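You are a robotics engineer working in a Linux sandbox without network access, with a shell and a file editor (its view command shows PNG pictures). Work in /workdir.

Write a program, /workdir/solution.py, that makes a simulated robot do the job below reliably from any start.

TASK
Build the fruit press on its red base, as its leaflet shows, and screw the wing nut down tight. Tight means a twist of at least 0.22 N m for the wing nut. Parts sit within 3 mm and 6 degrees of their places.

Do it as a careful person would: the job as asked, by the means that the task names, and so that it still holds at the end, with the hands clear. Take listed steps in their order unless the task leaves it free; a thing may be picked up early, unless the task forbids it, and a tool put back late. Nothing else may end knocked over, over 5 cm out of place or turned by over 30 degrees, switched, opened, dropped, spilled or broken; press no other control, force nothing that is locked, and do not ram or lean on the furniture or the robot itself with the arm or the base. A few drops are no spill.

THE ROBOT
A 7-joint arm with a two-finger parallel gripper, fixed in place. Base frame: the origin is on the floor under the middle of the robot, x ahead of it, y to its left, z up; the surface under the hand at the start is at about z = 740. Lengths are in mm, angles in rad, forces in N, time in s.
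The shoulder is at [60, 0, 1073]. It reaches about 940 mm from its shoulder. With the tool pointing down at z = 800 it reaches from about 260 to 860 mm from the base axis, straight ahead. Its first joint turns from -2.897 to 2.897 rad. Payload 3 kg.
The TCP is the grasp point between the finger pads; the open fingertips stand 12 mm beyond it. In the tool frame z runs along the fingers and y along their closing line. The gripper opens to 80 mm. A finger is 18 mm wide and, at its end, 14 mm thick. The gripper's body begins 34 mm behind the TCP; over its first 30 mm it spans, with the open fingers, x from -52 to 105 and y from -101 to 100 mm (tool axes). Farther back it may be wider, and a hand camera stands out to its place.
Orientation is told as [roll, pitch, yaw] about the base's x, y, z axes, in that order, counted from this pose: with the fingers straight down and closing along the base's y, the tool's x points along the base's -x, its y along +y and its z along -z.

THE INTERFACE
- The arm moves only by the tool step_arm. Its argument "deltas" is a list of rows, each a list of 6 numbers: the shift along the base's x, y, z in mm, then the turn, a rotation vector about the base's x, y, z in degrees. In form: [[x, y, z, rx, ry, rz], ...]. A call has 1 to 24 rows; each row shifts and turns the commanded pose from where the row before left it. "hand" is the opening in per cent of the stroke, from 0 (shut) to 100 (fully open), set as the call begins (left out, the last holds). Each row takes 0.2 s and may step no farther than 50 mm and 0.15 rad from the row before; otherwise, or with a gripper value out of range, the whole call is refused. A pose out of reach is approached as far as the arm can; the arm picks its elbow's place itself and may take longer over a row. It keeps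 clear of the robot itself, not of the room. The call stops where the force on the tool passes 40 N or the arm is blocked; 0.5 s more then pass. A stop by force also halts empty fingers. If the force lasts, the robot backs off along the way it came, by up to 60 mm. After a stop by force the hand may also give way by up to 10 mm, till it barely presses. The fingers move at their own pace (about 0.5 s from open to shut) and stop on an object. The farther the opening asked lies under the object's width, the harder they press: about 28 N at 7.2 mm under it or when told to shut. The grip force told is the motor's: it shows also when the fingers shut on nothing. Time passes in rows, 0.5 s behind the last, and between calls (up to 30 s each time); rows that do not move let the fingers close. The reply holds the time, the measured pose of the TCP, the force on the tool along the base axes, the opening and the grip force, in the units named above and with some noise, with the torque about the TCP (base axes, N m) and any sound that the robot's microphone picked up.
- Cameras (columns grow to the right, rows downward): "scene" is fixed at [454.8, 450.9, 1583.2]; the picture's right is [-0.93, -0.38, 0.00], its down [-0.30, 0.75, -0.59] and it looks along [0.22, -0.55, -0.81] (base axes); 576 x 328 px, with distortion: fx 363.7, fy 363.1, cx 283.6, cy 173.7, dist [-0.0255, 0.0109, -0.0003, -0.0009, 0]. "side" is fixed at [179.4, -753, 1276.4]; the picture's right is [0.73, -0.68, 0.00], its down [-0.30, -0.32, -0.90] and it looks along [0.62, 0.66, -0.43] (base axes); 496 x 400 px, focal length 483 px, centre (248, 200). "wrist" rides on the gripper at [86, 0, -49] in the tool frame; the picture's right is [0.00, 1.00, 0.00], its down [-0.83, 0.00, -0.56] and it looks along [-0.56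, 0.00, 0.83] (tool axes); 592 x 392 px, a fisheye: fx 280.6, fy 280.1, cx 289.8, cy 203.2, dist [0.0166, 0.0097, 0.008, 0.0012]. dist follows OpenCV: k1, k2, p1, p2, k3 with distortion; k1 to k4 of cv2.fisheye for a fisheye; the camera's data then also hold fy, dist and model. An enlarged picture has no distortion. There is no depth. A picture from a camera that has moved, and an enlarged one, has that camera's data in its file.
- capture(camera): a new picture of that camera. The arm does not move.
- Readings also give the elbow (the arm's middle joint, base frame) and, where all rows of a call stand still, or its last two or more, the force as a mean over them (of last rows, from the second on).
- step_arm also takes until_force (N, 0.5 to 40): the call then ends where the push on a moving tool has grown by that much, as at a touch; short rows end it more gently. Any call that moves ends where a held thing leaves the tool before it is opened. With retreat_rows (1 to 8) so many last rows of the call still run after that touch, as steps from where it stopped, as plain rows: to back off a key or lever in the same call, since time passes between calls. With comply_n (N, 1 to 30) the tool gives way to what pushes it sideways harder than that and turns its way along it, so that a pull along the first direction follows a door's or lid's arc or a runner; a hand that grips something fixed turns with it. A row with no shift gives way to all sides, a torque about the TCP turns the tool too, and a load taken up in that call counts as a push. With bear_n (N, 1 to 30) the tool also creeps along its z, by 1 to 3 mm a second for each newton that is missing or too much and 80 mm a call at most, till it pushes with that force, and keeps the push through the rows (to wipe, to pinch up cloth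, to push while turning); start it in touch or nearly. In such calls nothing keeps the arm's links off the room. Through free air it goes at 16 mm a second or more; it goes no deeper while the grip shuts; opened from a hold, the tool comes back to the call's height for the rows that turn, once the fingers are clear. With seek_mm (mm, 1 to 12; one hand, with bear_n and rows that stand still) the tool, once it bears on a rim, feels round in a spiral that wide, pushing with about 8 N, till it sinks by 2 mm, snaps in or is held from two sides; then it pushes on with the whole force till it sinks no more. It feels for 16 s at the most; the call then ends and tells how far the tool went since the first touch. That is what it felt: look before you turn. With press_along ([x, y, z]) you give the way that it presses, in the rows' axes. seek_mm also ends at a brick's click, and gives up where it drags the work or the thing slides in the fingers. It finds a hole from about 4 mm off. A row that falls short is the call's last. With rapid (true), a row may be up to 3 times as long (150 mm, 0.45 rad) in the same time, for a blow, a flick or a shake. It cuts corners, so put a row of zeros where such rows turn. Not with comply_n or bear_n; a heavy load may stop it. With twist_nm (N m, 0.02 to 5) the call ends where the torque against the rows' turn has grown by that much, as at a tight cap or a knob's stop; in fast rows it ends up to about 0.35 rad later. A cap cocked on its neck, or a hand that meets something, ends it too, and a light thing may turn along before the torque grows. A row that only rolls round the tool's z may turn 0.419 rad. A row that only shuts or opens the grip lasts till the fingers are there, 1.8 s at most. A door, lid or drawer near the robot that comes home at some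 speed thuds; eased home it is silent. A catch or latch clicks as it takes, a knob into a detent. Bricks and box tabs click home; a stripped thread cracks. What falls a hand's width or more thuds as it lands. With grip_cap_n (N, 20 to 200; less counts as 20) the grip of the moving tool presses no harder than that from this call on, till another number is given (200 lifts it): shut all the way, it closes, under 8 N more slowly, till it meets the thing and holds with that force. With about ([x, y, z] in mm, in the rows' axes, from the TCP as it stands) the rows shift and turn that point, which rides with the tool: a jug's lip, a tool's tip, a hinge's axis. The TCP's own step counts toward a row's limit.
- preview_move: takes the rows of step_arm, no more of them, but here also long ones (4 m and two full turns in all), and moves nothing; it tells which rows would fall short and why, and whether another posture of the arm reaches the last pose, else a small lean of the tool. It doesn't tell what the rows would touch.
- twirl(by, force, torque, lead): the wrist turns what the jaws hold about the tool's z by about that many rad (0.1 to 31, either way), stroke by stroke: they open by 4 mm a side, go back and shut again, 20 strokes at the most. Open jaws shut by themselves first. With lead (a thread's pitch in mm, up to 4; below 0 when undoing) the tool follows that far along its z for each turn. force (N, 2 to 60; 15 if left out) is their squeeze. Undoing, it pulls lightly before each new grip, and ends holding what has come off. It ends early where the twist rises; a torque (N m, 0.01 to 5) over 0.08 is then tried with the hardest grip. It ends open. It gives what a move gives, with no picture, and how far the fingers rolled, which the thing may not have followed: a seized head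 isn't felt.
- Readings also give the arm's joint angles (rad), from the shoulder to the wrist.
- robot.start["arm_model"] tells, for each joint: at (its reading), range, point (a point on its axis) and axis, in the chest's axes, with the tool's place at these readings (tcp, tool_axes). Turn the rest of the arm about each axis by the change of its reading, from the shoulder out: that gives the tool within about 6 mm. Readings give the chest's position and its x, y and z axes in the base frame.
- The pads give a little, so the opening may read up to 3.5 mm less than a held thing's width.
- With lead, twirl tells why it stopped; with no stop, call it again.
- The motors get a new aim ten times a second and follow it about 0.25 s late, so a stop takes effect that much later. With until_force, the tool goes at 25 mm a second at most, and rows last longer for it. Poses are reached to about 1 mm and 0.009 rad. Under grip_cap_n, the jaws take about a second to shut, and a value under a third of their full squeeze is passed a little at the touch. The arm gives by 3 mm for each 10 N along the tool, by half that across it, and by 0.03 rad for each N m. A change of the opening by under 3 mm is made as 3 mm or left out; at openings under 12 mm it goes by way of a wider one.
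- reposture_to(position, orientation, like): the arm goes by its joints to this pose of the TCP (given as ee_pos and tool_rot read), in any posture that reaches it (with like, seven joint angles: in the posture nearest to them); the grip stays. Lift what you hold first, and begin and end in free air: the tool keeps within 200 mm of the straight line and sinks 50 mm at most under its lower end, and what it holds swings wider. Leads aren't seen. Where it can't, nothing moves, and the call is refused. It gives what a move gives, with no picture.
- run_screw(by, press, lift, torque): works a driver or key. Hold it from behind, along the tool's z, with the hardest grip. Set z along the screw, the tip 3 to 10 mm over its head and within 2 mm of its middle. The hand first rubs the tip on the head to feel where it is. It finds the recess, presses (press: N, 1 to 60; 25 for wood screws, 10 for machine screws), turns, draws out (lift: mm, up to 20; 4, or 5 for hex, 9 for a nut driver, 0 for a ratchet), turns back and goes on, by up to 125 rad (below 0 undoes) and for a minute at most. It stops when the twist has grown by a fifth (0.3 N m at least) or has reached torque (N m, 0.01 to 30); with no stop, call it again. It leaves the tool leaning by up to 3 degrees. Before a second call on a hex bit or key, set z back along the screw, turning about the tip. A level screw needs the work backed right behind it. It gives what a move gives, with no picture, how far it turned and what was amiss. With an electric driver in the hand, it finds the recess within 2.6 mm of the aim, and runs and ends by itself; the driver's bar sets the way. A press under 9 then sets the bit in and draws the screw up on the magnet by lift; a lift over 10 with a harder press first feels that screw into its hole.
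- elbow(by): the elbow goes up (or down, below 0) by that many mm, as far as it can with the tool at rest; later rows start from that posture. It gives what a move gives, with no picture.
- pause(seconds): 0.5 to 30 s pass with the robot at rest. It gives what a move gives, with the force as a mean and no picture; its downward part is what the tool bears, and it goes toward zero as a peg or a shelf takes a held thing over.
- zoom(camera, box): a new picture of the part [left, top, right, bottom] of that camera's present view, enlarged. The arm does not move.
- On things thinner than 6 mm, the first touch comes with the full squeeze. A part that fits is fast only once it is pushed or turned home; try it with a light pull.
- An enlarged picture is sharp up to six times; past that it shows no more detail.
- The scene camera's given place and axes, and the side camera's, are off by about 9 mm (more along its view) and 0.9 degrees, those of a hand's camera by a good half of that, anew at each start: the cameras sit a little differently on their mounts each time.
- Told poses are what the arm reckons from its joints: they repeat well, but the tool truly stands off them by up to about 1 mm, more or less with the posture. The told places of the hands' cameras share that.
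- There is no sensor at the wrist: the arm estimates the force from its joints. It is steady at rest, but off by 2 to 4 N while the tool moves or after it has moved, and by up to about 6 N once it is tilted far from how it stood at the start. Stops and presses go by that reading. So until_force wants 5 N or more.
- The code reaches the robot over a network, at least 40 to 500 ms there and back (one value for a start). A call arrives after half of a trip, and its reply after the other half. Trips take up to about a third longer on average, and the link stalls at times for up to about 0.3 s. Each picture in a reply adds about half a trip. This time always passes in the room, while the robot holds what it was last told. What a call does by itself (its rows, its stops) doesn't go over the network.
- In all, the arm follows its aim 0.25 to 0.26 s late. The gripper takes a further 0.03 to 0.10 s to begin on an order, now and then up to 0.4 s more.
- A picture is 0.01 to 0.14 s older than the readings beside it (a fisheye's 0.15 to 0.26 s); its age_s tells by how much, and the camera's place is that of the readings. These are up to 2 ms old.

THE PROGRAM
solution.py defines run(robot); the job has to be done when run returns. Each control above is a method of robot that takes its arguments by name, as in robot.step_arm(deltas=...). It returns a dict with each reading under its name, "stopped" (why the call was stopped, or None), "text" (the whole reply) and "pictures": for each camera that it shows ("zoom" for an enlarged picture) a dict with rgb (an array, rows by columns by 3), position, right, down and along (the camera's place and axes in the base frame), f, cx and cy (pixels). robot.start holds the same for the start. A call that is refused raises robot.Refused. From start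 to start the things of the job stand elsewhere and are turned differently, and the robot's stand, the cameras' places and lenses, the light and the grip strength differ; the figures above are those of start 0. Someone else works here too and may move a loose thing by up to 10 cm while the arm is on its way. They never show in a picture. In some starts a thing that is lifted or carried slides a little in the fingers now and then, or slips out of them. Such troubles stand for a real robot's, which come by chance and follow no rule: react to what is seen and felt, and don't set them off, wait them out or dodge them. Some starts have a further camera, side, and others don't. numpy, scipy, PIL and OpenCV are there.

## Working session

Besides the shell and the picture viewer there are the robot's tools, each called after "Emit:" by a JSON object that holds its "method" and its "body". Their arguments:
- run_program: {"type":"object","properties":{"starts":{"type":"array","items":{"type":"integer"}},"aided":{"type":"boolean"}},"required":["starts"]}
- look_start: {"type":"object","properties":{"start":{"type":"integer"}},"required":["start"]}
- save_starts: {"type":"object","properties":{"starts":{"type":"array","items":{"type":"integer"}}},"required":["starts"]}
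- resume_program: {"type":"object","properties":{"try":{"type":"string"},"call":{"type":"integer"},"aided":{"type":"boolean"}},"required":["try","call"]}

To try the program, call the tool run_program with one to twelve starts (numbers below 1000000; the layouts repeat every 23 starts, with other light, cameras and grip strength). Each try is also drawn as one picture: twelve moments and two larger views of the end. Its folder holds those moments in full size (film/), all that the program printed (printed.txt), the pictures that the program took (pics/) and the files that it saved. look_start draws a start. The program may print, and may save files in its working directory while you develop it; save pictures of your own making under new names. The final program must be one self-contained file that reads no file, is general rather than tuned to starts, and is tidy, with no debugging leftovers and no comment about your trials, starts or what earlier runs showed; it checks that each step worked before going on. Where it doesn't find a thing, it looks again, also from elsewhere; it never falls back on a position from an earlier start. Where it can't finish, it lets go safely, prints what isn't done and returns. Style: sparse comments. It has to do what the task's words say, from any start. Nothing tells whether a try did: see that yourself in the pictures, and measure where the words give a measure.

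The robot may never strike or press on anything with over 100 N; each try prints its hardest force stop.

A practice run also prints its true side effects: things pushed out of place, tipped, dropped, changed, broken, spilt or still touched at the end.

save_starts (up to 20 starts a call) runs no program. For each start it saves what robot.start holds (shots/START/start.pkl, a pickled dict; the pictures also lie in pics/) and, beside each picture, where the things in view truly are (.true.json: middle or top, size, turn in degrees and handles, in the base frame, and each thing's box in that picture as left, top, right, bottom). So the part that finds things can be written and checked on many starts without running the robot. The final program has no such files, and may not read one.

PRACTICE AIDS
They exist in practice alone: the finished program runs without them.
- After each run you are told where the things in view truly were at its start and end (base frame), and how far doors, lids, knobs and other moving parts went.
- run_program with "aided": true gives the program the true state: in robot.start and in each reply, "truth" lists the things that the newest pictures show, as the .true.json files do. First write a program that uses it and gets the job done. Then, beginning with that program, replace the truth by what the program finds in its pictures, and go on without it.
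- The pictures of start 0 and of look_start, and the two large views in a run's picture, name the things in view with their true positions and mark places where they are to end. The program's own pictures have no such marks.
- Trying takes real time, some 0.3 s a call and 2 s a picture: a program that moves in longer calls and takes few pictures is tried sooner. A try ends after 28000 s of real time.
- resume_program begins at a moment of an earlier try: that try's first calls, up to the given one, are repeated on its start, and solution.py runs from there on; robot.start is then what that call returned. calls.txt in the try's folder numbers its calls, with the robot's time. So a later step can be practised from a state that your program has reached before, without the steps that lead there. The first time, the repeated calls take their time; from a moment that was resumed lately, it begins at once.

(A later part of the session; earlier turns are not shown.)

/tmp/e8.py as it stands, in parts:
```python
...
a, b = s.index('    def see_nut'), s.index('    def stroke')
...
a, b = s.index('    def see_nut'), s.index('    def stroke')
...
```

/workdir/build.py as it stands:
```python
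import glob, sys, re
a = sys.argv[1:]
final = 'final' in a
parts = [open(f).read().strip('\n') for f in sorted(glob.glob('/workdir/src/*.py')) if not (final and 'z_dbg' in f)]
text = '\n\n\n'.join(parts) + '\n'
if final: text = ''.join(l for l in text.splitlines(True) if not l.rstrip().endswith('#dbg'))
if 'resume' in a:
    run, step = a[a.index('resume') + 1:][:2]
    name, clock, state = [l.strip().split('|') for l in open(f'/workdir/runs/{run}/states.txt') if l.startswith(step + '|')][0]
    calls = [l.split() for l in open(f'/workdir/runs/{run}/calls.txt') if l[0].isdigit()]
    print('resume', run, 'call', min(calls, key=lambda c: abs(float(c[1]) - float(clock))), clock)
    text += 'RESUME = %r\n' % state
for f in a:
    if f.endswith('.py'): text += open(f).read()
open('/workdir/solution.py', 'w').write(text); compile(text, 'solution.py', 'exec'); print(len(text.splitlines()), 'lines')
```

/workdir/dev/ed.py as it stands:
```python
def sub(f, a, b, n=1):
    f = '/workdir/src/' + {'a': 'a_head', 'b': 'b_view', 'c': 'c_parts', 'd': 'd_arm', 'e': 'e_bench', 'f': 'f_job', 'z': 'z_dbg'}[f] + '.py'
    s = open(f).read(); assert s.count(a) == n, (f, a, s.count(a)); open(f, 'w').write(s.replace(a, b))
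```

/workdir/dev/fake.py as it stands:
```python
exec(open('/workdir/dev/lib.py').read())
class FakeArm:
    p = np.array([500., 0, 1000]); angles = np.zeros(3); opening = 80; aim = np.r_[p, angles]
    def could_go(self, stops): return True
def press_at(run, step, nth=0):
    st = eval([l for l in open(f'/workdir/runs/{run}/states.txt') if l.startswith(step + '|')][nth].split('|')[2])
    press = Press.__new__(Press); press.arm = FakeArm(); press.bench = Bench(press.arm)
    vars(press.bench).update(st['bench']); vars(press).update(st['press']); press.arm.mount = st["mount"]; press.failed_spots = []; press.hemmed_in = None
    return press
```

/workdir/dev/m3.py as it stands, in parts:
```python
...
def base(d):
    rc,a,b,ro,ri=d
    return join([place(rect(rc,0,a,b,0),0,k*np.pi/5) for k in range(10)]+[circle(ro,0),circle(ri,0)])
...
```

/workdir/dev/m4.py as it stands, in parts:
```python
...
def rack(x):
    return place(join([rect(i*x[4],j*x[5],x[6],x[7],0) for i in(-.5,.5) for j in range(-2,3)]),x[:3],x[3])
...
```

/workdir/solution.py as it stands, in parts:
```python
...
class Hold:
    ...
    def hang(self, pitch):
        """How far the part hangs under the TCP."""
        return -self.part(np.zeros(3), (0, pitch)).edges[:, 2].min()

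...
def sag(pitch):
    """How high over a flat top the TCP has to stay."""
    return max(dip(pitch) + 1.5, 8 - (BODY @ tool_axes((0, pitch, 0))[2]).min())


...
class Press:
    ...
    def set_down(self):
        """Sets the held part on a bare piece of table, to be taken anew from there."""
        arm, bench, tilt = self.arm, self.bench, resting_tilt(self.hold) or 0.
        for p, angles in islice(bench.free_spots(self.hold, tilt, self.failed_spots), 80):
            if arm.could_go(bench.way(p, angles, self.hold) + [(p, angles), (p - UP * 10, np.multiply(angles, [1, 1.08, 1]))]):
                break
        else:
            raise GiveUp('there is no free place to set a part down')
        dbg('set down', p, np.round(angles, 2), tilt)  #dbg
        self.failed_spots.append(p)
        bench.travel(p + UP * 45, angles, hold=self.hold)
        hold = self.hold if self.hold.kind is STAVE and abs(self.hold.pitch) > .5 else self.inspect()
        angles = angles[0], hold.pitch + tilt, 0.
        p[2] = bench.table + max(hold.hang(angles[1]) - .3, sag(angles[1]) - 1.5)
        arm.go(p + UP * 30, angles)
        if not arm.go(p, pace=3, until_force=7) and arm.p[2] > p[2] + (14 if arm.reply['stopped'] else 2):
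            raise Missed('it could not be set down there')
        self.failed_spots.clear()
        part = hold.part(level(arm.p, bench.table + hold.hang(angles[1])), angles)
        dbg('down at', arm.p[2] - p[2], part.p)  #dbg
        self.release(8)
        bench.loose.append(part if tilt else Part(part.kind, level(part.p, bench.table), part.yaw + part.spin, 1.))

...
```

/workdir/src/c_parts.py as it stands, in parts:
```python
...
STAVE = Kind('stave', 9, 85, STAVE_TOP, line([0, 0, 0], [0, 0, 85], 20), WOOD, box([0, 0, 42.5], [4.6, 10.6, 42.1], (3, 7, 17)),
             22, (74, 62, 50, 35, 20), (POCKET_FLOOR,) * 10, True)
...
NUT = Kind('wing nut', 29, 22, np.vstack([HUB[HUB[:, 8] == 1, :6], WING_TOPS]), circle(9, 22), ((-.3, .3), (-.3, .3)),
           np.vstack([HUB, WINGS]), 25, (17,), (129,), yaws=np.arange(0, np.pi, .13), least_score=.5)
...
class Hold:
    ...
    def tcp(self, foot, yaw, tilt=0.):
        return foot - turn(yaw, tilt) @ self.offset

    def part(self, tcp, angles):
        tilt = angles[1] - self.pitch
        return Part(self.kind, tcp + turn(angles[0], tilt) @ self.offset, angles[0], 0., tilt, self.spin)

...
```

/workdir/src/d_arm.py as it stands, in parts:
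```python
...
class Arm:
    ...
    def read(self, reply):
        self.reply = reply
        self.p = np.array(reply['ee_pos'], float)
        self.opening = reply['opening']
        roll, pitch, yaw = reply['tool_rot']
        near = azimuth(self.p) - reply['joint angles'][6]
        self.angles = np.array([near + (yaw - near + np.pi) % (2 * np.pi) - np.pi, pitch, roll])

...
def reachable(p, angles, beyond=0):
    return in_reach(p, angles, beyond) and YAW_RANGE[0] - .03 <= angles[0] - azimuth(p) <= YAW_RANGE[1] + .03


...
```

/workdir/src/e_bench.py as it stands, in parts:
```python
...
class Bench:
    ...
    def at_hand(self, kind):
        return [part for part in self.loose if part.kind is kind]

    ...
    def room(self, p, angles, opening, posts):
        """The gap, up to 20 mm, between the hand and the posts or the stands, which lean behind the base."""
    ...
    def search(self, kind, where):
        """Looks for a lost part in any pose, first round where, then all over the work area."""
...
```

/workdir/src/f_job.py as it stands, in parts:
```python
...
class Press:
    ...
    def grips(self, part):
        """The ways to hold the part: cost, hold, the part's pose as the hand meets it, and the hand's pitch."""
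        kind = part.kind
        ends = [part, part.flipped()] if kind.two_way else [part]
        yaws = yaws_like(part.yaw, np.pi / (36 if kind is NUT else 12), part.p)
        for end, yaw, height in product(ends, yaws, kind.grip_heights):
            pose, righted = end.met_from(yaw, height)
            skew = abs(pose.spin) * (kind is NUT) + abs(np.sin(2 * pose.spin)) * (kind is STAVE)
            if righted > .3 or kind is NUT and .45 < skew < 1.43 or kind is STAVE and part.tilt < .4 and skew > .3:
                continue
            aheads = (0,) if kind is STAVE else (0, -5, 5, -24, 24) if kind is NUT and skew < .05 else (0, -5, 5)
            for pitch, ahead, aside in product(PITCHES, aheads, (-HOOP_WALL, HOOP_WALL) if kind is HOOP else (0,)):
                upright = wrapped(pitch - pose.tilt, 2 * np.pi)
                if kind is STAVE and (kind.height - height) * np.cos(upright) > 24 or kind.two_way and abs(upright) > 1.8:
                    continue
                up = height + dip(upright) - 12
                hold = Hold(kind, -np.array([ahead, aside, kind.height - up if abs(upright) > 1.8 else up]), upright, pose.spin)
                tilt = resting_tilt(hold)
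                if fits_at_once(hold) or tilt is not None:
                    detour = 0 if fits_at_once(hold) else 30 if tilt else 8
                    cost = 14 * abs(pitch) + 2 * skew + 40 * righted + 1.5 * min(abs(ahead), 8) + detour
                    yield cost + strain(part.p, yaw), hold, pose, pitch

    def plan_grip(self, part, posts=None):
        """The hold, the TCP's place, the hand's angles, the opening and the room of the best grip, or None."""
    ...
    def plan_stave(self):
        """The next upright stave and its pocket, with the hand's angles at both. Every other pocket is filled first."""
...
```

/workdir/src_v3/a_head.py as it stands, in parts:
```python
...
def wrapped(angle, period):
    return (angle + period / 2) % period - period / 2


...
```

```bash
cd /workdir; cat > /tmp/v12.py <<'EOF'
exec(open('/workdir/dev/fake.py').read())
press = press_at('044_start36', 'stave 9', 2)
print(press.bench.base.p, press.bench.rack.p, press.bench.rack.yaw)
for lee in 0, 8, 16, 24:
  press.bench.leeway = lee
  print('leeway', lee, press.plan_stave() is not None)
  for s in press.bench.at_hand(STAVE):
    g = press.plan_grip(s); print(g and g[0].spin)
s = press.bench.at_hand(STAVE)[1]; b = press.bench; b.leeway = 0
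posts = b.posts(skip=[s])
for cost, hold, pose, pitch in sorted(press.grips(s), key=lambda g: g[0])[:14]:
    p, angles = hold.tcp(pose.p, pose.yaw, pose.tilt), (pose.yaw, pitch, 0.)
    print(round(cost, 1), p, np.round(angles, 2), round(hold.spin, 2), reachable(p, angles, 10), [round(b.room(p, angles, hold.width + 8, ps), 1) for ps in (posts, np.zeros((0, 4)))])
EOF
python3 /tmp/v12.py
```

```text
[610.22 -99.88 740.12] [702.84  70.8  740.12] 3.0384824390939835
leeway 0 False
None
None
leeway 8 False
None
None
leeway 16 False
None
None
leeway 24 False
grip stave 15.9 [  0.   0. -74.] 0.0 [733.54 144.03 819.82] [1.47 0.   0.  ] 26.0 1.61
-1.5707963267948966
grip stave 9.7 [ -0.    -0.   -75.36] -0.17 [729.63 117.83 826.53] [1.59 0.   0.  ] 27.77 8.19
1.4886801627467348
8.9 [729.63 117.83 826.53] [1.59 0.   0.  ] 1.49 True [np.float64(-15.8), np.float64(-15.8)]
8.9 [729.66 115.78 814.71] [1.59 0.   0.  ] 1.49 True [np.float64(-15.8), np.float64(-15.8)]
9.0 [729.63 117.83 826.53] [-1.56  0.    0.  ] 1.49 True [np.float64(-15.8), np.float64(-15.8)]
9.0 [729.66 115.78 814.71] [-1.56  0.    0.  ] 1.49 True [np.float64(-15.8), np.float64(-15.8)]
10.3 [729.63 117.93 827.14] [ 1.59 -0.1   0.  ] 1.49 True [np.float64(-15.8), np.float64(-15.8)]
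10.3 [729.63 117.7  825.8 ] [1.59 0.1  0.  ] 1.49 True [np.float64(-15.8), np.float64(-15.8)]
10.3 [729.66 115.88 815.32] [ 1.59 -0.1   0.  ] 1.49 True [np.float64(-15.8), np.float64(-15.8)]
10.3 [729.66 115.65 813.97] [1.59 0.1  0.  ] 1.49 True [np.float64(-15.8), np.float64(-15.8)]
10.4 [729.63 117.7  825.8 ] [-1.56 -0.1   0.  ] 1.49 True [np.float64(-15.8), np.float64(-15.8)]
10.4 [729.63 117.93 827.14] [-1.56  0.1   0.  ] 1.49 True [np.float64(-15.8), np.float64(-15.8)]
10.4 [729.66 115.65 813.97] [-1.56 -0.1   0.  ] 1.49 True [np.float64(-15.8), np.float64(-15.8)]
10.4 [729.66 115.88 815.32] [-1.56  0.1   0.  ] 1.49 True [np.float64(-15.8), np.float64(-15.8)]
11.7 [729.62 118.01 827.61] [ 1.59 -0.2   0.  ] 1.49 True [np.float64(-15.8), np.float64(-15.8)]
11.7 [729.63 117.64 825.44] [1.59 0.2  0.  ] 1.49 True [np.float64(-15.7), np.float64(-15.7)]
```

```bash
cd /workdir; cat > /tmp/e5.py <<'EOF'
exec(open('/workdir/dev/ed.py').read())
sub('f', """            skew = abs(pose.spin) * (kind is NUT) + abs(np.sin(2 * pose.spin)) * (kind is STAVE)
            if righted > .3 or kind is NUT and .45 < skew < 1.43 or kind is STAVE and part.tilt < .4 and skew > .3:
                continue
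""", """            skew = abs(pose.spin) * (kind is NUT) + 10 * abs(wrapped(pose.spin, np.pi / 2)) * (kind is STAVE)
            if righted > .3 or kind is NUT and .45 < skew < 1.43 or kind is STAVE and part.tilt < .4 and skew > 4:
                continue
""")
EOF
python3 /tmp/e5.py; python3 /tmp/v12.py | head -16
```

```text
[610.22 -99.88 740.12] [702.84  70.8  740.12] 3.0384824390939835
leeway 0 False
None
grip stave 60.9 [  0.    -0.   -75.36] 1.12 [729.69 117.81 826.53] [-1.82  0.95  0.  ] 29.7 4.64
-1.3946233144088107
leeway 8 False
None
grip stave 29.9 [  0.    -0.   -64.23] 0.97 [729.75 115.9  815.57] [-1.82  0.8   0.  ] 29.7 7.87
-1.3946233144088107
leeway 16 False
grip stave 28.9 [  0.     0.   -76.99] -0.6 [733.54 144.03 822.81] [ 1.21 -0.6   0.  ] 31.35 2.17
-1.3089969389957474
grip stave 25.4 [ -0.    -0.   -64.89] -0.77 [729.78 116.01 816.22] [ 1.32 -0.6   0.  ] 29.7 5.79
-1.3946233144088098
leeway 24 False
grip stave 15.9 [  0.   0. -74.] 0.0 [733.54 144.03 819.82] [1.47 0.   0.  ] 26.0 1.61
```

```bash
cd /workdir; python3 - <<'EOF'
s = open('build.py').read()
s = s.replace("if l.startswith(step + '|')][0]", "if l.startswith(step.split('#')[0] + '|')][int((step + '#0').split('#')[1])]")
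open('build.py', 'w').write(s)
EOF
python3 build.py resume 044_start36 'stave 9#2'
```

```text
resume 044_start36 call ['397', '488.0', 's', 'step_arm'] 488.0
1722 lines
```

Emit:
{"method": "resume_program", "body": {"try": "044_start36", "call": 397}}

```text
start 36: the program ran to its end; ended at 1136 s after 442 calls; force stops 1, the hardest at 40 N; side effects: none; picture: runs/045_start36/film.png
truly, at the start (base frame, mm): oak stave middle [687.0, 148.0, 788.0], turned 174.0 degrees; oak stave middle [684.0, 111.0, 788.0], turned 174.0 degrees; oak stave middle [680.0, 73.0, 788.0], turned 174.0 degrees; oak stave middle [676.0, 35.0, 788.0], turned 174.0 degrees; oak stave middle [672.0, -3.0, 788.0], turned 174.0 degrees; oak stave middle [733.0, 144.0, 788.0], turned 174.0 degrees; oak stave middle [729.0, 106.0, 788.0], turned 174.0 degrees; oak stave middle [725.0, 68.0, 788.0], turned 174.0 degrees; oak stave middle [722.0, 30.0, 788.0], turned 174.0 degrees; oak stave middle [718.0, -7.0, 788.0], turned 174.0 degrees; strainer plate middle [566.0, -280.0, 748.0], turned 3.0 degrees; pressing plate middle [712.0, -249.0, 753.0], turned -91.0 degrees; pressing block middle [465.0, -99.0, 752.0], turned 120.0 degrees; pressing block middle [738.0, -490.0, 752.0], turned 175.0 degrees; thrust collar middle [660.0, -387.0, 744.0], turned 109.0 degrees; top hoop middle [507.0, 111.0, 746.0], turned -32.0 degrees
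truly, at the end (base frame, mm): oak stave middle [624.0, -56.0, 812.0], turned 72.0 degrees; oak stave middle [573.0, -127.0, 813.0], turned -144.0 degrees; oak stave middle [647.0, -72.0, 813.0], turned -144.0 degrees; oak stave middle [596.0, -143.0, 812.0], turned -108.0 degrees; oak stave middle [564.0, -100.0, 812.0], turned -180.0 degrees; oak stave middle [624.0, -144.0, 812.0], turned -72.0 degrees; oak stave middle [656.0, -100.0, 812.0], turned 0.0 degrees; oak stave middle [573.0, -73.0, 813.0], turned 144.0 degrees; oak stave middle [647.0, -127.0, 812.0], turned -36.0 degrees; oak stave middle [596.0, -56.0, 812.0], turned 108.0 degrees; strainer plate middle [611.0, -99.0, 778.0], turned 18.0 degrees; pressing plate middle [611.0, -99.0, 799.0], turned -86.0 degrees; pressing block middle [610.0, -99.0, 824.0], turned 111.0 degrees; pressing block middle [610.0, -99.0, 848.0], turned 11.0 degrees; thrust collar middle [611.0, -100.0, 864.0], turned 126.0 degrees; top hoop middle [610.0, -101.0, 854.0], turned -58.0 degrees
The press is built and its wing nut is tight.
```

```bash
cd /workdir; grep -v preview runs/045_start36/log.txt | head -40 | cut -c1-190; grep "40 N" runs/045_start36/moves.txt | sed 's/ elb .*J \[[^]]*\]//' | cut -c1-250
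```

```text
[-1 0] grip stave 60.9 [  0.    -0.   -75.36] 1.12 [729.69 117.81 826.53] [-1.82  0.95  0.  ] 29.7 4.64
[0 506] last look stave [-0.82 -2.73] 0.75 0.62
[0 506] set down [595.22 280.12 750.08] [-0.57 -0.45  0.  ] -1.5707963267948966
[0 506]   ! 531.0 [594.3 281.  755.2] ['stopped in row 10: the force on the tool passed its limit at 40 N (the readings are from a']
[0 506] down at 0.3438622504754676 [658.52 240.29 750.72]
[0 506] stave [733.54 144.03 745.82] [-0.1  0.   0. ] pocket 5.03 1.88
[0 506] grip stave 21.8 [  5.89   0.   -76.2 ] -0.97 [651.09 244.99 756.61] [-0.57  0.6   0.  ] 26.0 3.99
[1 553] last look stave [ 0.85 -0.27] 0.88 0.94
[1 553] set down [595.22 280.12 815.91] [-1.09 -0.97  0.  ] 0.0
[1 553] down at 0.19361411388990746 [597.38 274.88 739.72]
[1 553] stave [733.54 144.03 745.82] [-0.1  0.   0. ] pocket 5.03 1.88
[2 590] last look [ 2.63 -0.97  0.  ] 0.85
[3 605] held stave [-0.7   1.09  0.7 ] -0.0 deg 0.82
[3 605] release [ 625.4 -143.5  869.7] 1.6 of 3.5
[4 618] seat stave 0.89
[4 618] stave [597.38 274.88 740.12] [0.48 0.   0.  ] pocket 0.0 3.14
[5 627] last look [ 0.59 -0.9   0.  ] 0.88
[6 644] held stave [-0.89  0.22  0.47] 0.3 deg 0.96
[6 644] release [ 655.8 -100.   867.4] 4.7 of 4.3
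[7 658] seat stave 0.92
[7 658] grip pressing plate 0.0 [  0.   0. -26.] 0.0 [ 712.71 -248.69  766.12] [-0.26  0.    0.  ] 46 20.0
[8 671] last look pressing plate [-0.43 -0.58] 0.72 0.84
[9 685] held pressing plate [-0.22  0.    0.56] 0.4 deg 0.94
[9 685] release [611.  -99.1 868.4] 59.0 of 58.1
[10 700] seat pressing plate 0.55
[10 700] grip top hoop 0.0 [  0.   46.5 -17. ] 0.0 [520.67  65.99 757.12] [0.26 0.   0.  ] 36 11.26
[11 709] last look top hoop [-0.78 -0.53] 0.79 0.8
[12 723] held top hoop [0.68 0.   0.02] 0.0 deg 0.82
[12 723] release [ 601.  -145.7  870.5] 0.5 of 0.7
[13 737] seat top hoop 0.98
[13 737] grip pressing block 0.0 [  0.   0. -19.] 0.0 [467.04 -97.55 759.12] [-0.26  0.    0.  ] 64 20.0
[14 744] last look pressing block [-1.64 -1.76] 0.79 0.72
[15 760] held pressing block [-0.37  0.    0.24] 0.4 deg 0.95
[15 760] release [ 609.9 -100.6  873.1] 47.9 of 47.6
[16 775] seat pressing block 0.6
[16 775] grip pressing block 10.0 [  0.     0.   -21.99] 0.6 [ 739.11 -488.25  762.11] [2.62 0.6  0.  ] 64 8.66
[17 788] last look pressing block [-0.73 -1.48] 0.76 0.72
[18 809] held pressing block [0.22 0.   0.6 ] 0.3 deg 0.76
[18 809] release [ 609.6 -100.   875.2] 47.5 of 46.4
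[19 823] seat pressing block 0.65
531.0 10 [  0.1  -0.2 -29.9   0.    0.    0. ] {'until_force': 7} -> [594.3 281.  755.2] [-0.57 -0.46 -0.  ] F [0.3, 1.3, 2.1] [-0.14, 0.27, -0.02] op 9.4 ['stopped in row 10: the force on the tool passed its limit at 40 N (the readings are from a']
```

View /workdir/runs/045_start36/film.png

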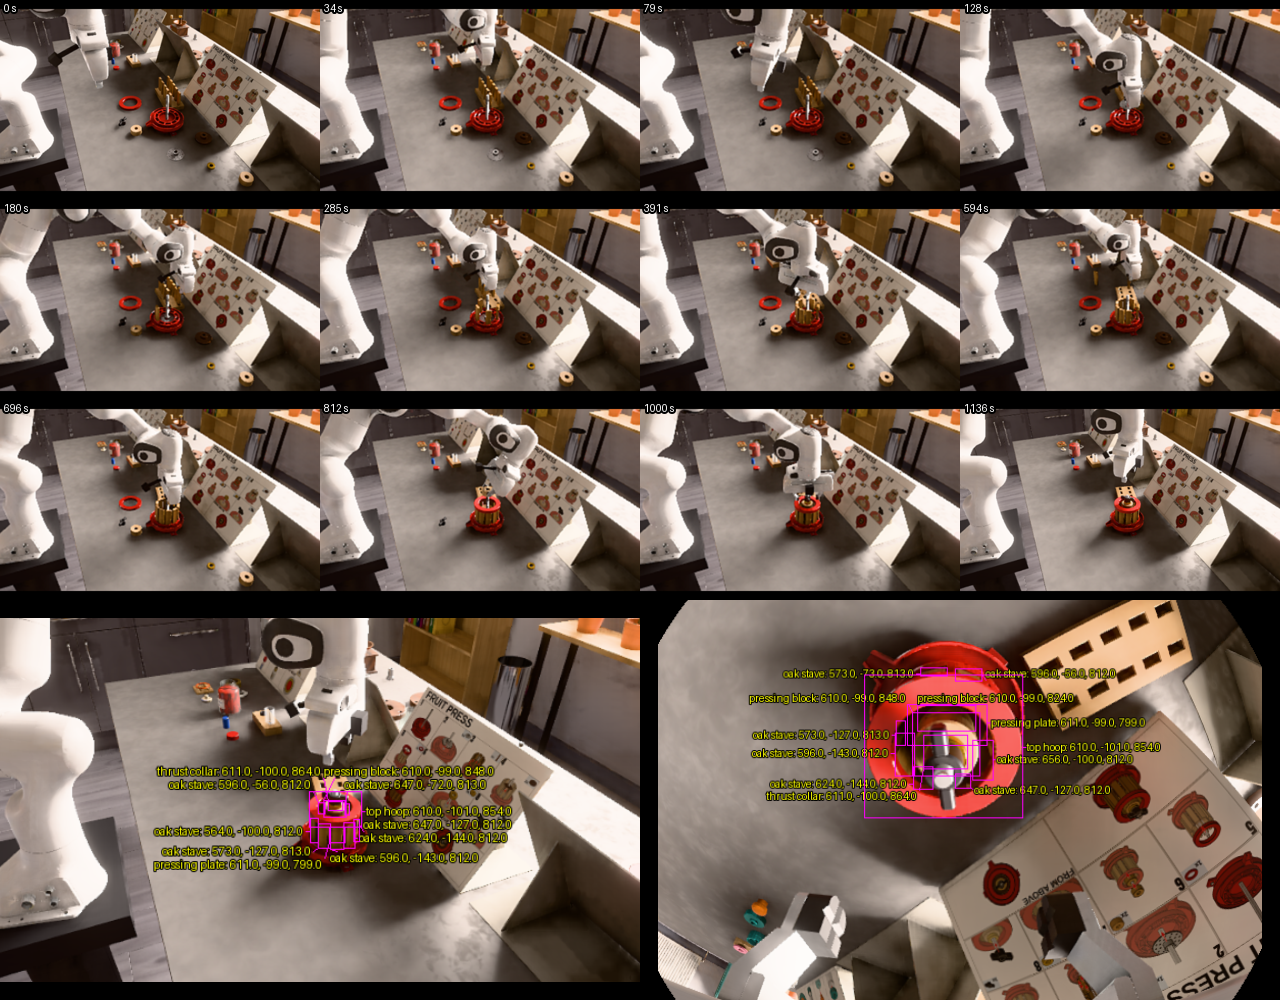

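```bash
cd /workdir; awk '$1>603 && $1<618' runs/045_start36/moves.txt | sed 's/ elb .*J \[[^]]*\]//' | cut -c1-250; python3 - <<'EOF'
import glob, re, numpy as np
D = []
for f in sorted(glob.glob('/workdir/runs/04[0-5]_*/log.txt') + glob.glob('/workdir/runs/03[5-9]_*/log.txt')):
    L = [l for l in open(f) if 'preview' not in l]
    for i, l in enumerate(L):
        m = re.search(r'release \[.*\] (\S+) of (\S+)', l)
        if m:
            nxt = [x for x in L[i + 1:i + 6] if 'seat' in x]
            if nxt and 'stave' in nxt[0]:
                D.append((float(m[1]), float(m[2]), float(nxt[0].split()[-1])))
                if float(m[1]) < 3 or D[-1][2] < .6: print(f[14:25], l.strip(), nxt[0].strip())
print(len(D))
EOF
```

```text
603.1 2 [  0.    0.1 -67.4   0.    0.    0. ] {} -> [ 624.9 -144.6  942.6] [ 1.89  0.   -0.  ] F [0.7, 0.6, 2.7] [-0.16, 0.0, -0.02] op 21.6 
604.0 1 [-0.1  0.1 -0.1  0.   0.  -0. ] {} -> [ 624.6 -144.2  942.3] [ 1.89  0.   -0.  ] F [0.7, 1.3, 1.8] [-0.23, 0.04, 0.01] op 21.6 
605.0 1 [0. 0. 0. 0. 0. 0.] {} -> [ 624.6 -144.2  942.3] [ 1.89  0.   -0.  ] F [0.6, 1.5, 1.8] [-0.24, 0.04, 0.01] op 21.6 
607.0 1 [ 0.8  1.1 -0.8  0.   0.1 -0.1] {} -> [ 625.1 -143.3  941.3] [ 1.89  0.   -0.  ] F [0.7, 1.2, 2.1] [-0.28, 0.1, -0.01] op 21.6 
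610.1 2 [  0.    0.1 -60.    0.    0.    0. ] {'until_force': 10} -> [ 625.3 -142.9  880.7] [ 1.89  0.   -0.  ] F [0.4, -0.8, 1.4] [0.02, 0.01, 0.11] op 21.6 
611.1 1 [ 0.   0.  -5.9  0.   0.   0. ] {} -> [ 625.3 -143.   875.3] [1.89 0.   0.  ] F [0.0, -1.0, 1.9] [0.01, 0.04, 0.08] op 21.6 
612.4 3 [ 0.   0.  -7.5  0.   0.   0. ] {'until_force': 7} -> [ 625.4 -143.5  869.7] [1.89 0.   0.  ] F [-0.3, -2.0, 6.4] [0.0, 0.2, -0.01] op 21.6 
613.4 1 [0.  0.  0.8 0.  0.  0. ] {} -> [ 625.4 -143.7  869.6] [1.89 0.   0.  ] F [-0.3, -2.0, 6.1] [-0.05, 0.2, -0.01] op 21.6 
615.0 2 [0. 0. 0. 0. 0. 0.] {'hand': 32.625} -> [ 625.3 -143.8  869.7] [1.89 0.   0.  ] F [0.8, -1.8, 2.0] [0.06, 0.08, -0.02] op 26.2 
616.3 3 [ 0.  0. 16.  0.  0.  0.] {} -> [ 625.3 -143.4  884.1] [1.89 0.   0.  ] F [0.2, -1.2, -0.3] [0.01, 0.05, 0.07] op 26.2 
617.5 2 [ 0.  0. 46.  0.  0.  0.] {} -> [ 625.2 -143.   931. ] [1.89 0.   0.  ] F [-0.8, 0.0, 1.0] [-0.09, -0.01, 0.03] op 26.2 
035_start20 [38 280] release [695.   94.9 864.8] 2.9 of 11.6 [39 292] seat stave 0.83
035_start21 [33 222] release [648.4 -77.8 863.5] 2.9 of 10.4 [34 233] seat stave 0.88
035_start21 [39 279] release [573.9 -23.9 868.9] 2.0 of 3.3 [40 290] seat stave 0.87
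035_start21 [48 366] release [657.8 -50.1 869.6] 2.2 of 4.4 [49 376] seat stave 0.82
037_start19 [46 484] release [ 698.8 -177.7  864.1] 2.8 of 10.2 [47 498] seat stave 0.82
037_start19 [53 573] release [ 623.3 -123.8  869.6] 1.7 of 3.7 [54 587] seat stave 0.84
037_start19 [56 608] release [ 623.5 -177.3  868.4] 2.9 of 3.6 [57 622] seat stave 0.92
037_start42 [35 372] release [ 698.5 -178.5  864.3] 2.8 of 10.4 [36 386] seat stave 0.86
037_start42 [41 446] release [ 623.1 -124.5  870.1] 2.2 of 4.2 [42 460] seat stave 0.86
037_start42 [44 481] release [ 623.6 -178.3  869.8] 2.4 of 4.1 [45 494] seat stave 0.94
037_start42 [72 785] release [ 705.6 -151.1  869.5] 2.4 of 3.8 [73 798] seat stave 0.88
038_start23 [47 385] release [ 774.1 -142.1  867.1] 2.6 of 3.0 [48 395] seat stave 0.71
038_start23 [51 428] release [773.9 -56.2 868.5] 2.2 of 4.2 [52 438] seat stave 0.71
038_start24 [54 424] release [ 574.  -124.3  868.8] 2.5 of 4.2 [55 437] seat stave 0.85
038_start26 [48 415] release [ 724.1 -142.8  869.3] 1.4 of 3.6 [49 426] seat stave 0.7
038_start27 [29 213] release [594.8 193.9 863.9] 2.6 of 10.6 [30 225] seat stave 0.91
038_start27 [32 245] release [648.2 122.2 864.3] 2.8 of 11.3 [33 257] seat stave 0.84
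038_start27 [38 315] release [572.6 123.2 869. ] 2.4 of 4.1 [39 326] seat stave 0.77
038_start27 [44 376] release [623.8 106.3 869.4] 2.7 of 4.9 [45 388] seat stave 0.73
038_start28 [26 221] release [573.2 277.  863.1] 2.7 of 10.0 [27 234] seat stave 0.81
038_start28 [38 368] release [564.  249.5 869. ] 2.1 of 4.0 [39 381] seat stave 0.86
038_start28 [44 440] release [595.5 294.5 869.4] 2.1 of 4.4 [45 453] seat stave 0.83
038_start29 [23 194] release [565.1  49.2 864.3] 2.9 of 10.1 [24 209] seat stave 0.85
038_start29 [42 458] release [573.8  76.3 870. ] 1.6 of 3.6 [43 472] seat stave 0.9
038_start30 [27 187] release [646.4  43.3 863.3] 2.8 of 10.0 [28 199] seat stave 0.94
038_start30 [42 350] release [624.3 -26.5 868.8] 2.0 of 3.7 [43 361] seat stave 0.94
038_start30 [48 421] release [705.3  -0.5 868.4] 2.2 of 3.5 [49 433] seat stave 0.88
038_start31 [35 254] release [646.  -57.2 863.7] 2.7 of 10.5 [36 266] seat stave 0.84
038_start33 [45 373] release [572.4  76.9 868.8] 2.0 of 3.7 [46 384] seat stave 0.89
038_start34 [25 165] release [565.2  49.7 863.5] 2.6 of 9.5 [26 175] seat stave 0.85
038_start34 [32 233] release [595.2  94.4 863.7] 2.5 of 9.9 [33 252] seat stave 0.9
038_start34 [48 391] release [624.5   7.1 869.8] 1.8 of 4.1 [49 401] seat stave 0.74
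039_start12 [97 977] release [706.3   0.8 869.1] 1.8 of 3.4 [98 988] seat stave 0.85
039_start13 [46 383] release [596.  -56.2 864.2] 2.6 of 10.0 [47 394] seat stave 0.89
039_start18 [61 558] release [ 622.7 -122.7  870.2] 1.8 of 3.8 [62 577] seat stave 0.81
039_start18 [64 592] release [ 624.5 -175.9  871.5] 2.5 of 5.8 [65 603] seat stave 0.86
039_start18 [68 631] release [ 674.6 -105.5  869.4] 2.9 of 4.1 [69 641] seat stave 0.75
043_start12 [113 1230] release [646.5 -42.8 867.6] 2.3 of 3.2 [114 1240] seat stave 0.92
043_start12 [122 1334] release [696.4  27.3 868.1] 2.8 of 4.3 [123 1345] seat stave 0.95
043_start16 [86 710] release [574.2 122.9 867.8] 2.3 of 3.8 [87 720] seat stave 0.93
043_start16 [144 1214] release [657.3 149.1 870.1] 0.7 of 4.5 [145 1225] seat stave 0.8
043_start17 [75 619] release [492.3 458.1 868. ] 2.1 of 2.7 [76 629] seat stave 0.9
043_start17 [78 645] release [531.3 421.5 868.5] 2.5 of 3.6 [79 656] seat stave 0.92
043_start17 [84 713] release [569.7 498.9 868.5] 2.5 of 3.7 [85 724] seat stave 0.88
044_start35 [38 313] release [622.6 -26.9 869.2] 2.1 of 3.3 [39 324] seat stave 0.88
044_start36 [39 336] release [571.2 -71.9 870. ] 2.4 of 4.5 [40 359] seat stave 0.87
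044_start36 [94 792] release [656.9 -99.2 869.7] 2.6 of 4.5 [95 804] seat stave 0.85
044_start37 [50 473] release [673.3 -74.8 870.2] 1.3 of 3.3 [51 485] seat stave 0.89
044_start37 [56 543] release [724.6 -56.5 870.4] 2.6 of 4.8 [57 556] seat stave 0.77
044_start38 [319 3136] release [573.5  23.1 868.6] 2.4 of 3.2 [320 3149] seat stave 0.82
044_start38 [322 3175] release [572.3  76.7 868.9] 2.9 of 4.1 [323 3189] seat stave 0.87
044_start41 [35 295] release [ 697.9 -177.7  864.5] 2.6 of 11.1 [36 306] seat stave 0.8
044_start43 [51 524] release [725.   95.1 867.8] 1.6 of 2.4 [52 536] seat stave 0.87
044_start45 [26 166] release [596.1  -7.4 863.3] 2.6 of 9.3 [27 177] seat stave 0.85
044_start45 [32 225] release [647.9 -77.7 863.9] 2.9 of 10.7 [33 236] seat stave 0.84
044_start45 [41 306] release [574.4 -76.6 868. ] 2.5 of 3.0 [42 317] seat stave 0.89
044_start46 [43 475] release [ 721.9 -127.5  867.3] 6.6 of 7.3 [44 490] seat stave 0.28
044_start46 [63 730] release [773.5 -57.7 867.7] 2.9 of 2.9 [64 745] seat stave 0.71
044_start46 [66 780] release [806.2 -99.4 868.7] 2.2 of 2.3 [67 794] seat stave 0.85
044_start50 [45 388] release [572.9 176.8 867.6] 2.4 of 3.7 [46 398] seat stave 0.9
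044_start50 [48 416] release [624.5 105.4 867.1] 2.5 of 3.3 [49 427] seat stave 0.68
044_start57 [32 263] release [596.9  92.8 863.2] 2.8 of 9.4 [33 275] seat stave 0.84
044_start57 [41 358] release [574.3  22.  868.6] 2.9 of 3.9 [42 369] seat stave 0.89
045_start36 [3 605] release [ 625.4 -143.5  869.7] 1.6 of 3.5 [4 618] seat stave 0.89
402
```

```bash
cd /workdir; cat > /tmp/e6.py <<'EOF'
exec(open('/workdir/dev/ed.py').read())
sub('f', "max(hold.hang(angles[1]) - .3, sag(angles[1]) - 1.5)", "max(hold.hang(angles[1]) - .3, sag(angles[1]) - .5)")
EOF
python3 /tmp/e6.py; python3 build.py final; python3 - <<'EOF'
import ast, re, collections
src = open('/workdir/solution.py').read()
tree = ast.parse(src)
words = collections.Counter(re.findall(r'[A-Za-z_]\w*', src))
for node in ast.walk(tree):
    names = []
    if isinstance(node, (ast.FunctionDef, ast.ClassDef)): names = [node.name]
    elif isinstance(node, ast.Name) and isinstance(node.ctx, ast.Store): names = [node.id]
    elif isinstance(node, ast.alias): names = [node.asname or node.name]
    elif isinstance(node, ast.Attribute) and isinstance(node.ctx, ast.Store): names = [node.attr]
    for n in names:
        if words[n] < 2: print('once:', n)
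for f in ast.walk(tree):
    if isinstance(f, ast.FunctionDef):
        st = {n.id for n in ast.walk(f) if isinstance(n, ast.Name) and isinstance(n.ctx, ast.Store)} | {a.arg for a in f.args.args}
        ld = {n.id for n in ast.walk(f) if isinstance(n, ast.Name) and isinstance(n.ctx, ast.Load)}
        un = st - ld - {'_', 'self'}
        if un: print('unused in', f.name, un)
L = src.splitlines()
print([sum(len(l) > k for l in L) for k in (100, 110, 120, 125, 130, 135)])
for i, l in enumerate(L):
    if len(l) > 125: print(i + 1, len(l), l.strip()[:60])
EOF
grep -n "open(\|dbg\|pickle\|import os" solution.py
```

```text
1649 lines
unused in shows {'x'}
unused in search {'score'}
unused in shift_in {'share'}
[208, 127, 54, 32, 15, 5]
95 132 edges.append(np.hstack([edge] + [edge[:, :3] * [1, 1, 0] * n
229 131 return np.concatenate([np.zeros(0)] + [work(*(array[i:i + 20
452 127 return np.hypot(points[..., :1] - posts[:, 0], points[..., 1
482 126 upper = [(radius - c, height, 0, 0), (radius, height - c, 45
501 128 WINGS = np.array([edge for s in (-1, 1) for edge in box([20.
505 127 + [line([x, -9, z], [x, 9, z], n) for x, z, n in ((-5, 1, 14
507 127 BASE = Kind('red base', 77, 45, np.vstack([POCKETS, circle(5
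512 128 STAVE = Kind('stave', 9, 85, STAVE_TOP, line([0, 0, 0], [0, 
514 145 HOOP = round_kind('top hoop', 56.5, 13, [(55.8, 13, 0, 90), 
516 141 PLATE = round_kind('pressing plate', 35.5, 26, [(34.3, 12, 0
518 134 STRAINER = round_kind('strainer', 34, 16, [(34, 2.5, 0, 90),
521 132 (16, 24), ((-.05, .35), (-.03, .65)), width=48, grip_heights
730 126 slab((-35, 35), (-101, 101), (-100, -100), 14)] + [circle(52
818 132 gap = np.maximum(np.minimum(165 + .55 * z, 205 + np.maximum(
831 133 return np.min([gaps(points, posts)[0].min(1), 150 - x, 270 +
858 131 free = not hold and all(reachable(*pose) and not cramp(*pose
891 136 cost = (apart(p, self.arm.p) + abs(apart(p, SHOULDER) - 500)
892 129 options.append((cost + 3 * cramp(p, angles) + 50 * sum(apart
940 126 self.base, self.base_posts = Part(BASE, base.p, yaws[scores.
984 127 for part in kind.spot(view, centre, 220) if apart(part.p, se
1020 127 kind = replace(RACK, shape=np.vstack(tops + [oblong(46, 95, 
1037 128 guesses = [replace(home, score=home.agreement(views)) for ho
1077 126 return Part(kind, level(foot, self.table) if foot[2] < self.
1124 127 return ['finding the parts'] * (self.bench.rack is None) + n
1233 127 if arm.could_go(bench.way(p, angles, self.hold) + [(p, angle
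1313 128 hold = Hold(kind, -np.array([ahead, aside, kind.height - up 
1359 133 poses = [(p + shift * step, angles, 0) for p, angles, shift 
1383 131 if p[2] > self.bench.table + sag(pitch) and reachable(p, ang
1384 132 options.append((10 * abs(pitch) + strain(p, yaw) + cramp(p, 
1394 128 return bench.openness(points + shift, posts) - bench.opennes
1401 140 if all(reachable(p + shift * step, angles, 8) and bench.room
1573 139 hub = np.vstack([circle(11.6, 22), circle(12.5, 21)] + [line
```

```bash
cd /workdir; rm -rf src_v4; cp -r src src_v4; cp solution.py /tmp/before_wrap.py; for f in src/[a-f]*.py; do awk -v f=$(basename $f | cut -c1) 'length($0) > 120 && $0 !~ /#dbg$/ {print f ":" NR ":" $0}' $f; done
```

```text
a:62:    return np.array(list(product(*(np.linspace(a, b, int(np.ceil(abs(b - a) / spacing)) + 1) for a, b in (xs, ys, zs)))))
b:21:    """A round solid's edges; a corner is its radius, its z and the way its two faces look, in degrees outward from up."""
b:25:        edges.append(np.hstack([edge] + [edge[:, :3] * [1, 1, 0] * np.sin(a) / radius + UP * np.cos(a) for a in np.radians(faces)]))
b:97:        everywhere, here = (-np.diff(np.log(rgb + 4)) for rgb in (self.rgb[::6, ::6], sample(self.rgb, self.pixels(points))))
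b:159:    return np.concatenate([np.zeros(0)] + [work(*(array[i:i + 2000] for array in arrays)) for i in range(0, len(arrays[0]), 2000)])
c:51:            return np.mean([((low < tints) & (tints < high)).all(1) for tints in (view.colours(face) for view in views)], 0)
c:115:        """The pose that the pads of a hand at that yaw give it as they shut at that height, and how far they right it."""
c:167:            spots = [(*place[:2], 23) for place in RACK_PLACES] + [(*point[:2], 7) for point in oblong(39, 88, 0, (8, 19))]
c:176:    return np.hypot(points[..., :1] - posts[:, 0], points[..., 1:2] - posts[:, 1]) - posts[:, 2], points[..., 2:] - posts[:, 3]
c:206:    upper = [(radius - c, height, 0, 0), (radius, height - c, 45, 90), (bore + c, height, 0, 0), (bore, height - c, -45, -45)]
c:225:WINGS = np.array([edge for s in (-1, 1) for edge in box([20.1 * s, 0, 15.3], [8.1, 4.35, 5.6], (5, 2, 3)) if abs(edge[0]) > 13])
c:229:                        + [line([x, -9, z], [x, 9, z], n) for x, z, n in ((-5, 1, 14), (-5, 84, 5), (-4, 85, 8), (4, 85, 12))])
c:231:BASE = Kind('red base', 77, 45, np.vstack([POCKETS, circle(57, RIM), circle(36.9, RIM), circle(76, 40)]), circle(55, RIM), RED,
c:236:STAVE = Kind('stave', 9, 85, STAVE_TOP, line([0, 0, 0], [0, 0, 85], 20), WOOD, box([0, 0, 42.5], [4.6, 10.6, 42.1], (3, 7, 17)),
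c:238:HOOP = round_kind('top hoop', 56.5, 13, [(55.8, 13, 0, 90), (37.1, 13, 0, 0), (56.3, 0, 180, 90)] + [(r, 0, 180, 180) for r in (36.7, 39.5, 53)],
c:240:PLATE = round_kind('pressing plate', 35.5, 26, [(34.3, 12, 0, 90), (14, 26, 0, 0), (7.5, 26, 0, 0), (34.8, .3, 180, 90), (7.4, 0, 180, 180)],
c:242:STRAINER = round_kind('strainer', 34, 16, [(34, 2.5, 0, 90), (10.3, 16, 0, 0), (6.9, 16, 0, 0), (34, 0, 180, 90), (6.9, 0, 180, 180)],
c:245:                   (16, 24), ((-.05, .35), (-.03, .65)), width=48, grip_heights=(19,), seats=(72, 96), two_way=True, least_score=.8)
c:288:        """The hold as the view shows it after any slide or swing between the pads, and the share of edges that agree."""
d:38:            self.aim = piece[-1] + off * (.2 if arrived and np.linalg.norm(off[:3]) < 1.3 and 'bear_n' not in options else 1)
d:55:        self.read(self.robot.reposture_to(position=p.tolist(), orientation=[0, 0, yaw], like=[yaw, -.2, 0, 2.1, 0, 1.25, 0]))
d:145:                  slab((-35, 35), (-101, 101), (-100, -100), 14)] + [circle(52, z, 30)[:, :3] for z in range(-240, -119, 30)])
e:66:        gap = np.maximum(np.minimum(165 + .55 * z, 205 + np.maximum(190 - np.abs(y), 0)) + self.leeway - x, z - 290).min(initial=20)
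e:79:        return np.min([gaps(points, posts)[0].min(1), 150 - x, 270 + x, 500 - np.abs(y), 810 - out, out - 270, 0 * x + 60], 0).mean()
e:106:        free = not hold and all(reachable(*pose) and not cramp(*pose) and self.room(*pose, width, posts) > 12 for pose in straight)
e:140:                        cost = (apart(p, self.arm.p) + abs(apart(p, SHOULDER) - 500)) / 10 - min(space, 130) + 6 * abs(yaw - azimuth(p))
e:141:                        options.append((cost + 3 * cramp(p, angles) + 50 * sum(apart(p, old) < 60 for old in failed), p, angles))
e:190:            self.base, self.base_posts = Part(BASE, base.p, yaws[scores.argmax()]), [(*base.p[:2], 15, self.table + TIP + 10)]
e:197:                                             (250, 0, .3, 170), (380, 1.2, .35, 0), (230, 1.5, .05, 0), (240, 2.8, .35, 0)):
e:203:                x, share = fit([view], lambda x, _: placed(BASE.shape, x[:3], turn(x[3])), [*seen.p, yaw], [5, 5, 10, .1])
e:236:                     for part in kind.spot(view, centre, 220) if apart(part.p, self.base.p) > 55 and self.in_work_area(part.p)]
e:241:                        and all(apart(part.p, other.p) > .6 * (part.kind.radius + other.kind.radius) for other in kept)):
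e:274:        kind = replace(RACK, shape=np.vstack(tops + [oblong(46, 95, 20, (14, 20))]), yaws=rack.yaw + np.arange(-1.2, 1.2, .04))
e:292:            guesses = [replace(home, score=home.agreement(views)) for home in self.seats(kind) + self.slots() * (kind is STAVE)]
e:333:            return Part(kind, level(foot, self.table) if foot[2] < self.table + 3 else foot, part.yaw + part.spin, part.score)
f:47:        return ['finding the parts'] * (self.bench.rack is None) + names[len(self.bench.placed):] + ['tightening the wing nut']
f:83:                gone = [other for other in bench.loose if other is part or ORDER.index(other.kind) < ORDER.index(part.kind)]
f:99:            if apart(part.p, seat.p) < 7 and abs(part.p[2] - seat.p[2]) < (16 if kind is NUT else 3.5) and part.tilt < .15:
f:158:            if arm.could_go(bench.way(p, angles, self.hold) + [(p, angles), (p - UP * 10, np.multiply(angles, [1, 1.08, 1]))]):
f:239:                if kind is STAVE and (kind.height - height) * np.cos(upright) > 24 or kind.two_way and abs(upright) > 1.8:
f:242:                hold = Hold(kind, -np.array([ahead, aside, kind.height - up if abs(upright) > 1.8 else up]), upright, pose.spin)
f:259:            failures = sum(np.abs((np.r_[p, angles] - old) / [15, 15, 15, .4, .2, 1]).max() < 1 for old in self.failed_grips)
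f:284:        movable = [other for other in bench.loose + bench.placed if other in bench.loose or other.kind is part.kind is STAVE]
f:289:            poses = [(p + shift * step, angles, 0) for p, angles, shift in islice(self.drags(part, posts), 1) for step in (0, .5, 1)]
f:314:                if p[2] > self.bench.table + sag(pitch) and reachable(p, angles, 8) and self.bench.room(p, angles, 0, posts) > 1.5:
f:315:                    options.append((10 * abs(pitch) + strain(p, yaw) + cramp(p, angles) + apart(point, part.middle) / 6, p, angles))
f:319:        """The ways to slide the part into the open, the best first: the TCP's start, the hand's angles and the shift."""
f:325:            return bench.openness(points + shift, posts) - bench.openness(points, posts) - 2 * snag - np.linalg.norm(shift) / 25
f:332:            if all(reachable(p + shift * step, angles, 8) and bench.room(p + shift * step, angles, 0, posts) > 1.5 for step in steps[::-1]):
f:428:        free = [pocket for pocket in bench.seats(STAVE) if np.maximum(*gaps(pocket.edges[:, :3], fallen)).min(initial=9) > 1]
f:435:            mates = [other for other in upright if (np.abs(np.abs((other.p - stave.p) @ stave.axes) - [0, 38, 0]) < 4).all()]
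f:449:                            cost = (10 * abs(pitch) + 3 * inward + 40 * max(pitch * (-1 if inward else 1), 0) - min(room, 6)
f:480:                            [*(stave.p + turn(yaw) @ [0, aside, 0])[:2], yaw], [2, 2, .03]) for aside in (0, -1.5, 1.5)),
f:508:        hub = np.vstack([circle(11.6, 22), circle(12.5, 21)] + [line(across * y + 2 * UP, across * y + 20 * UP, 6) for y in (-12.5, 12.5)])
```

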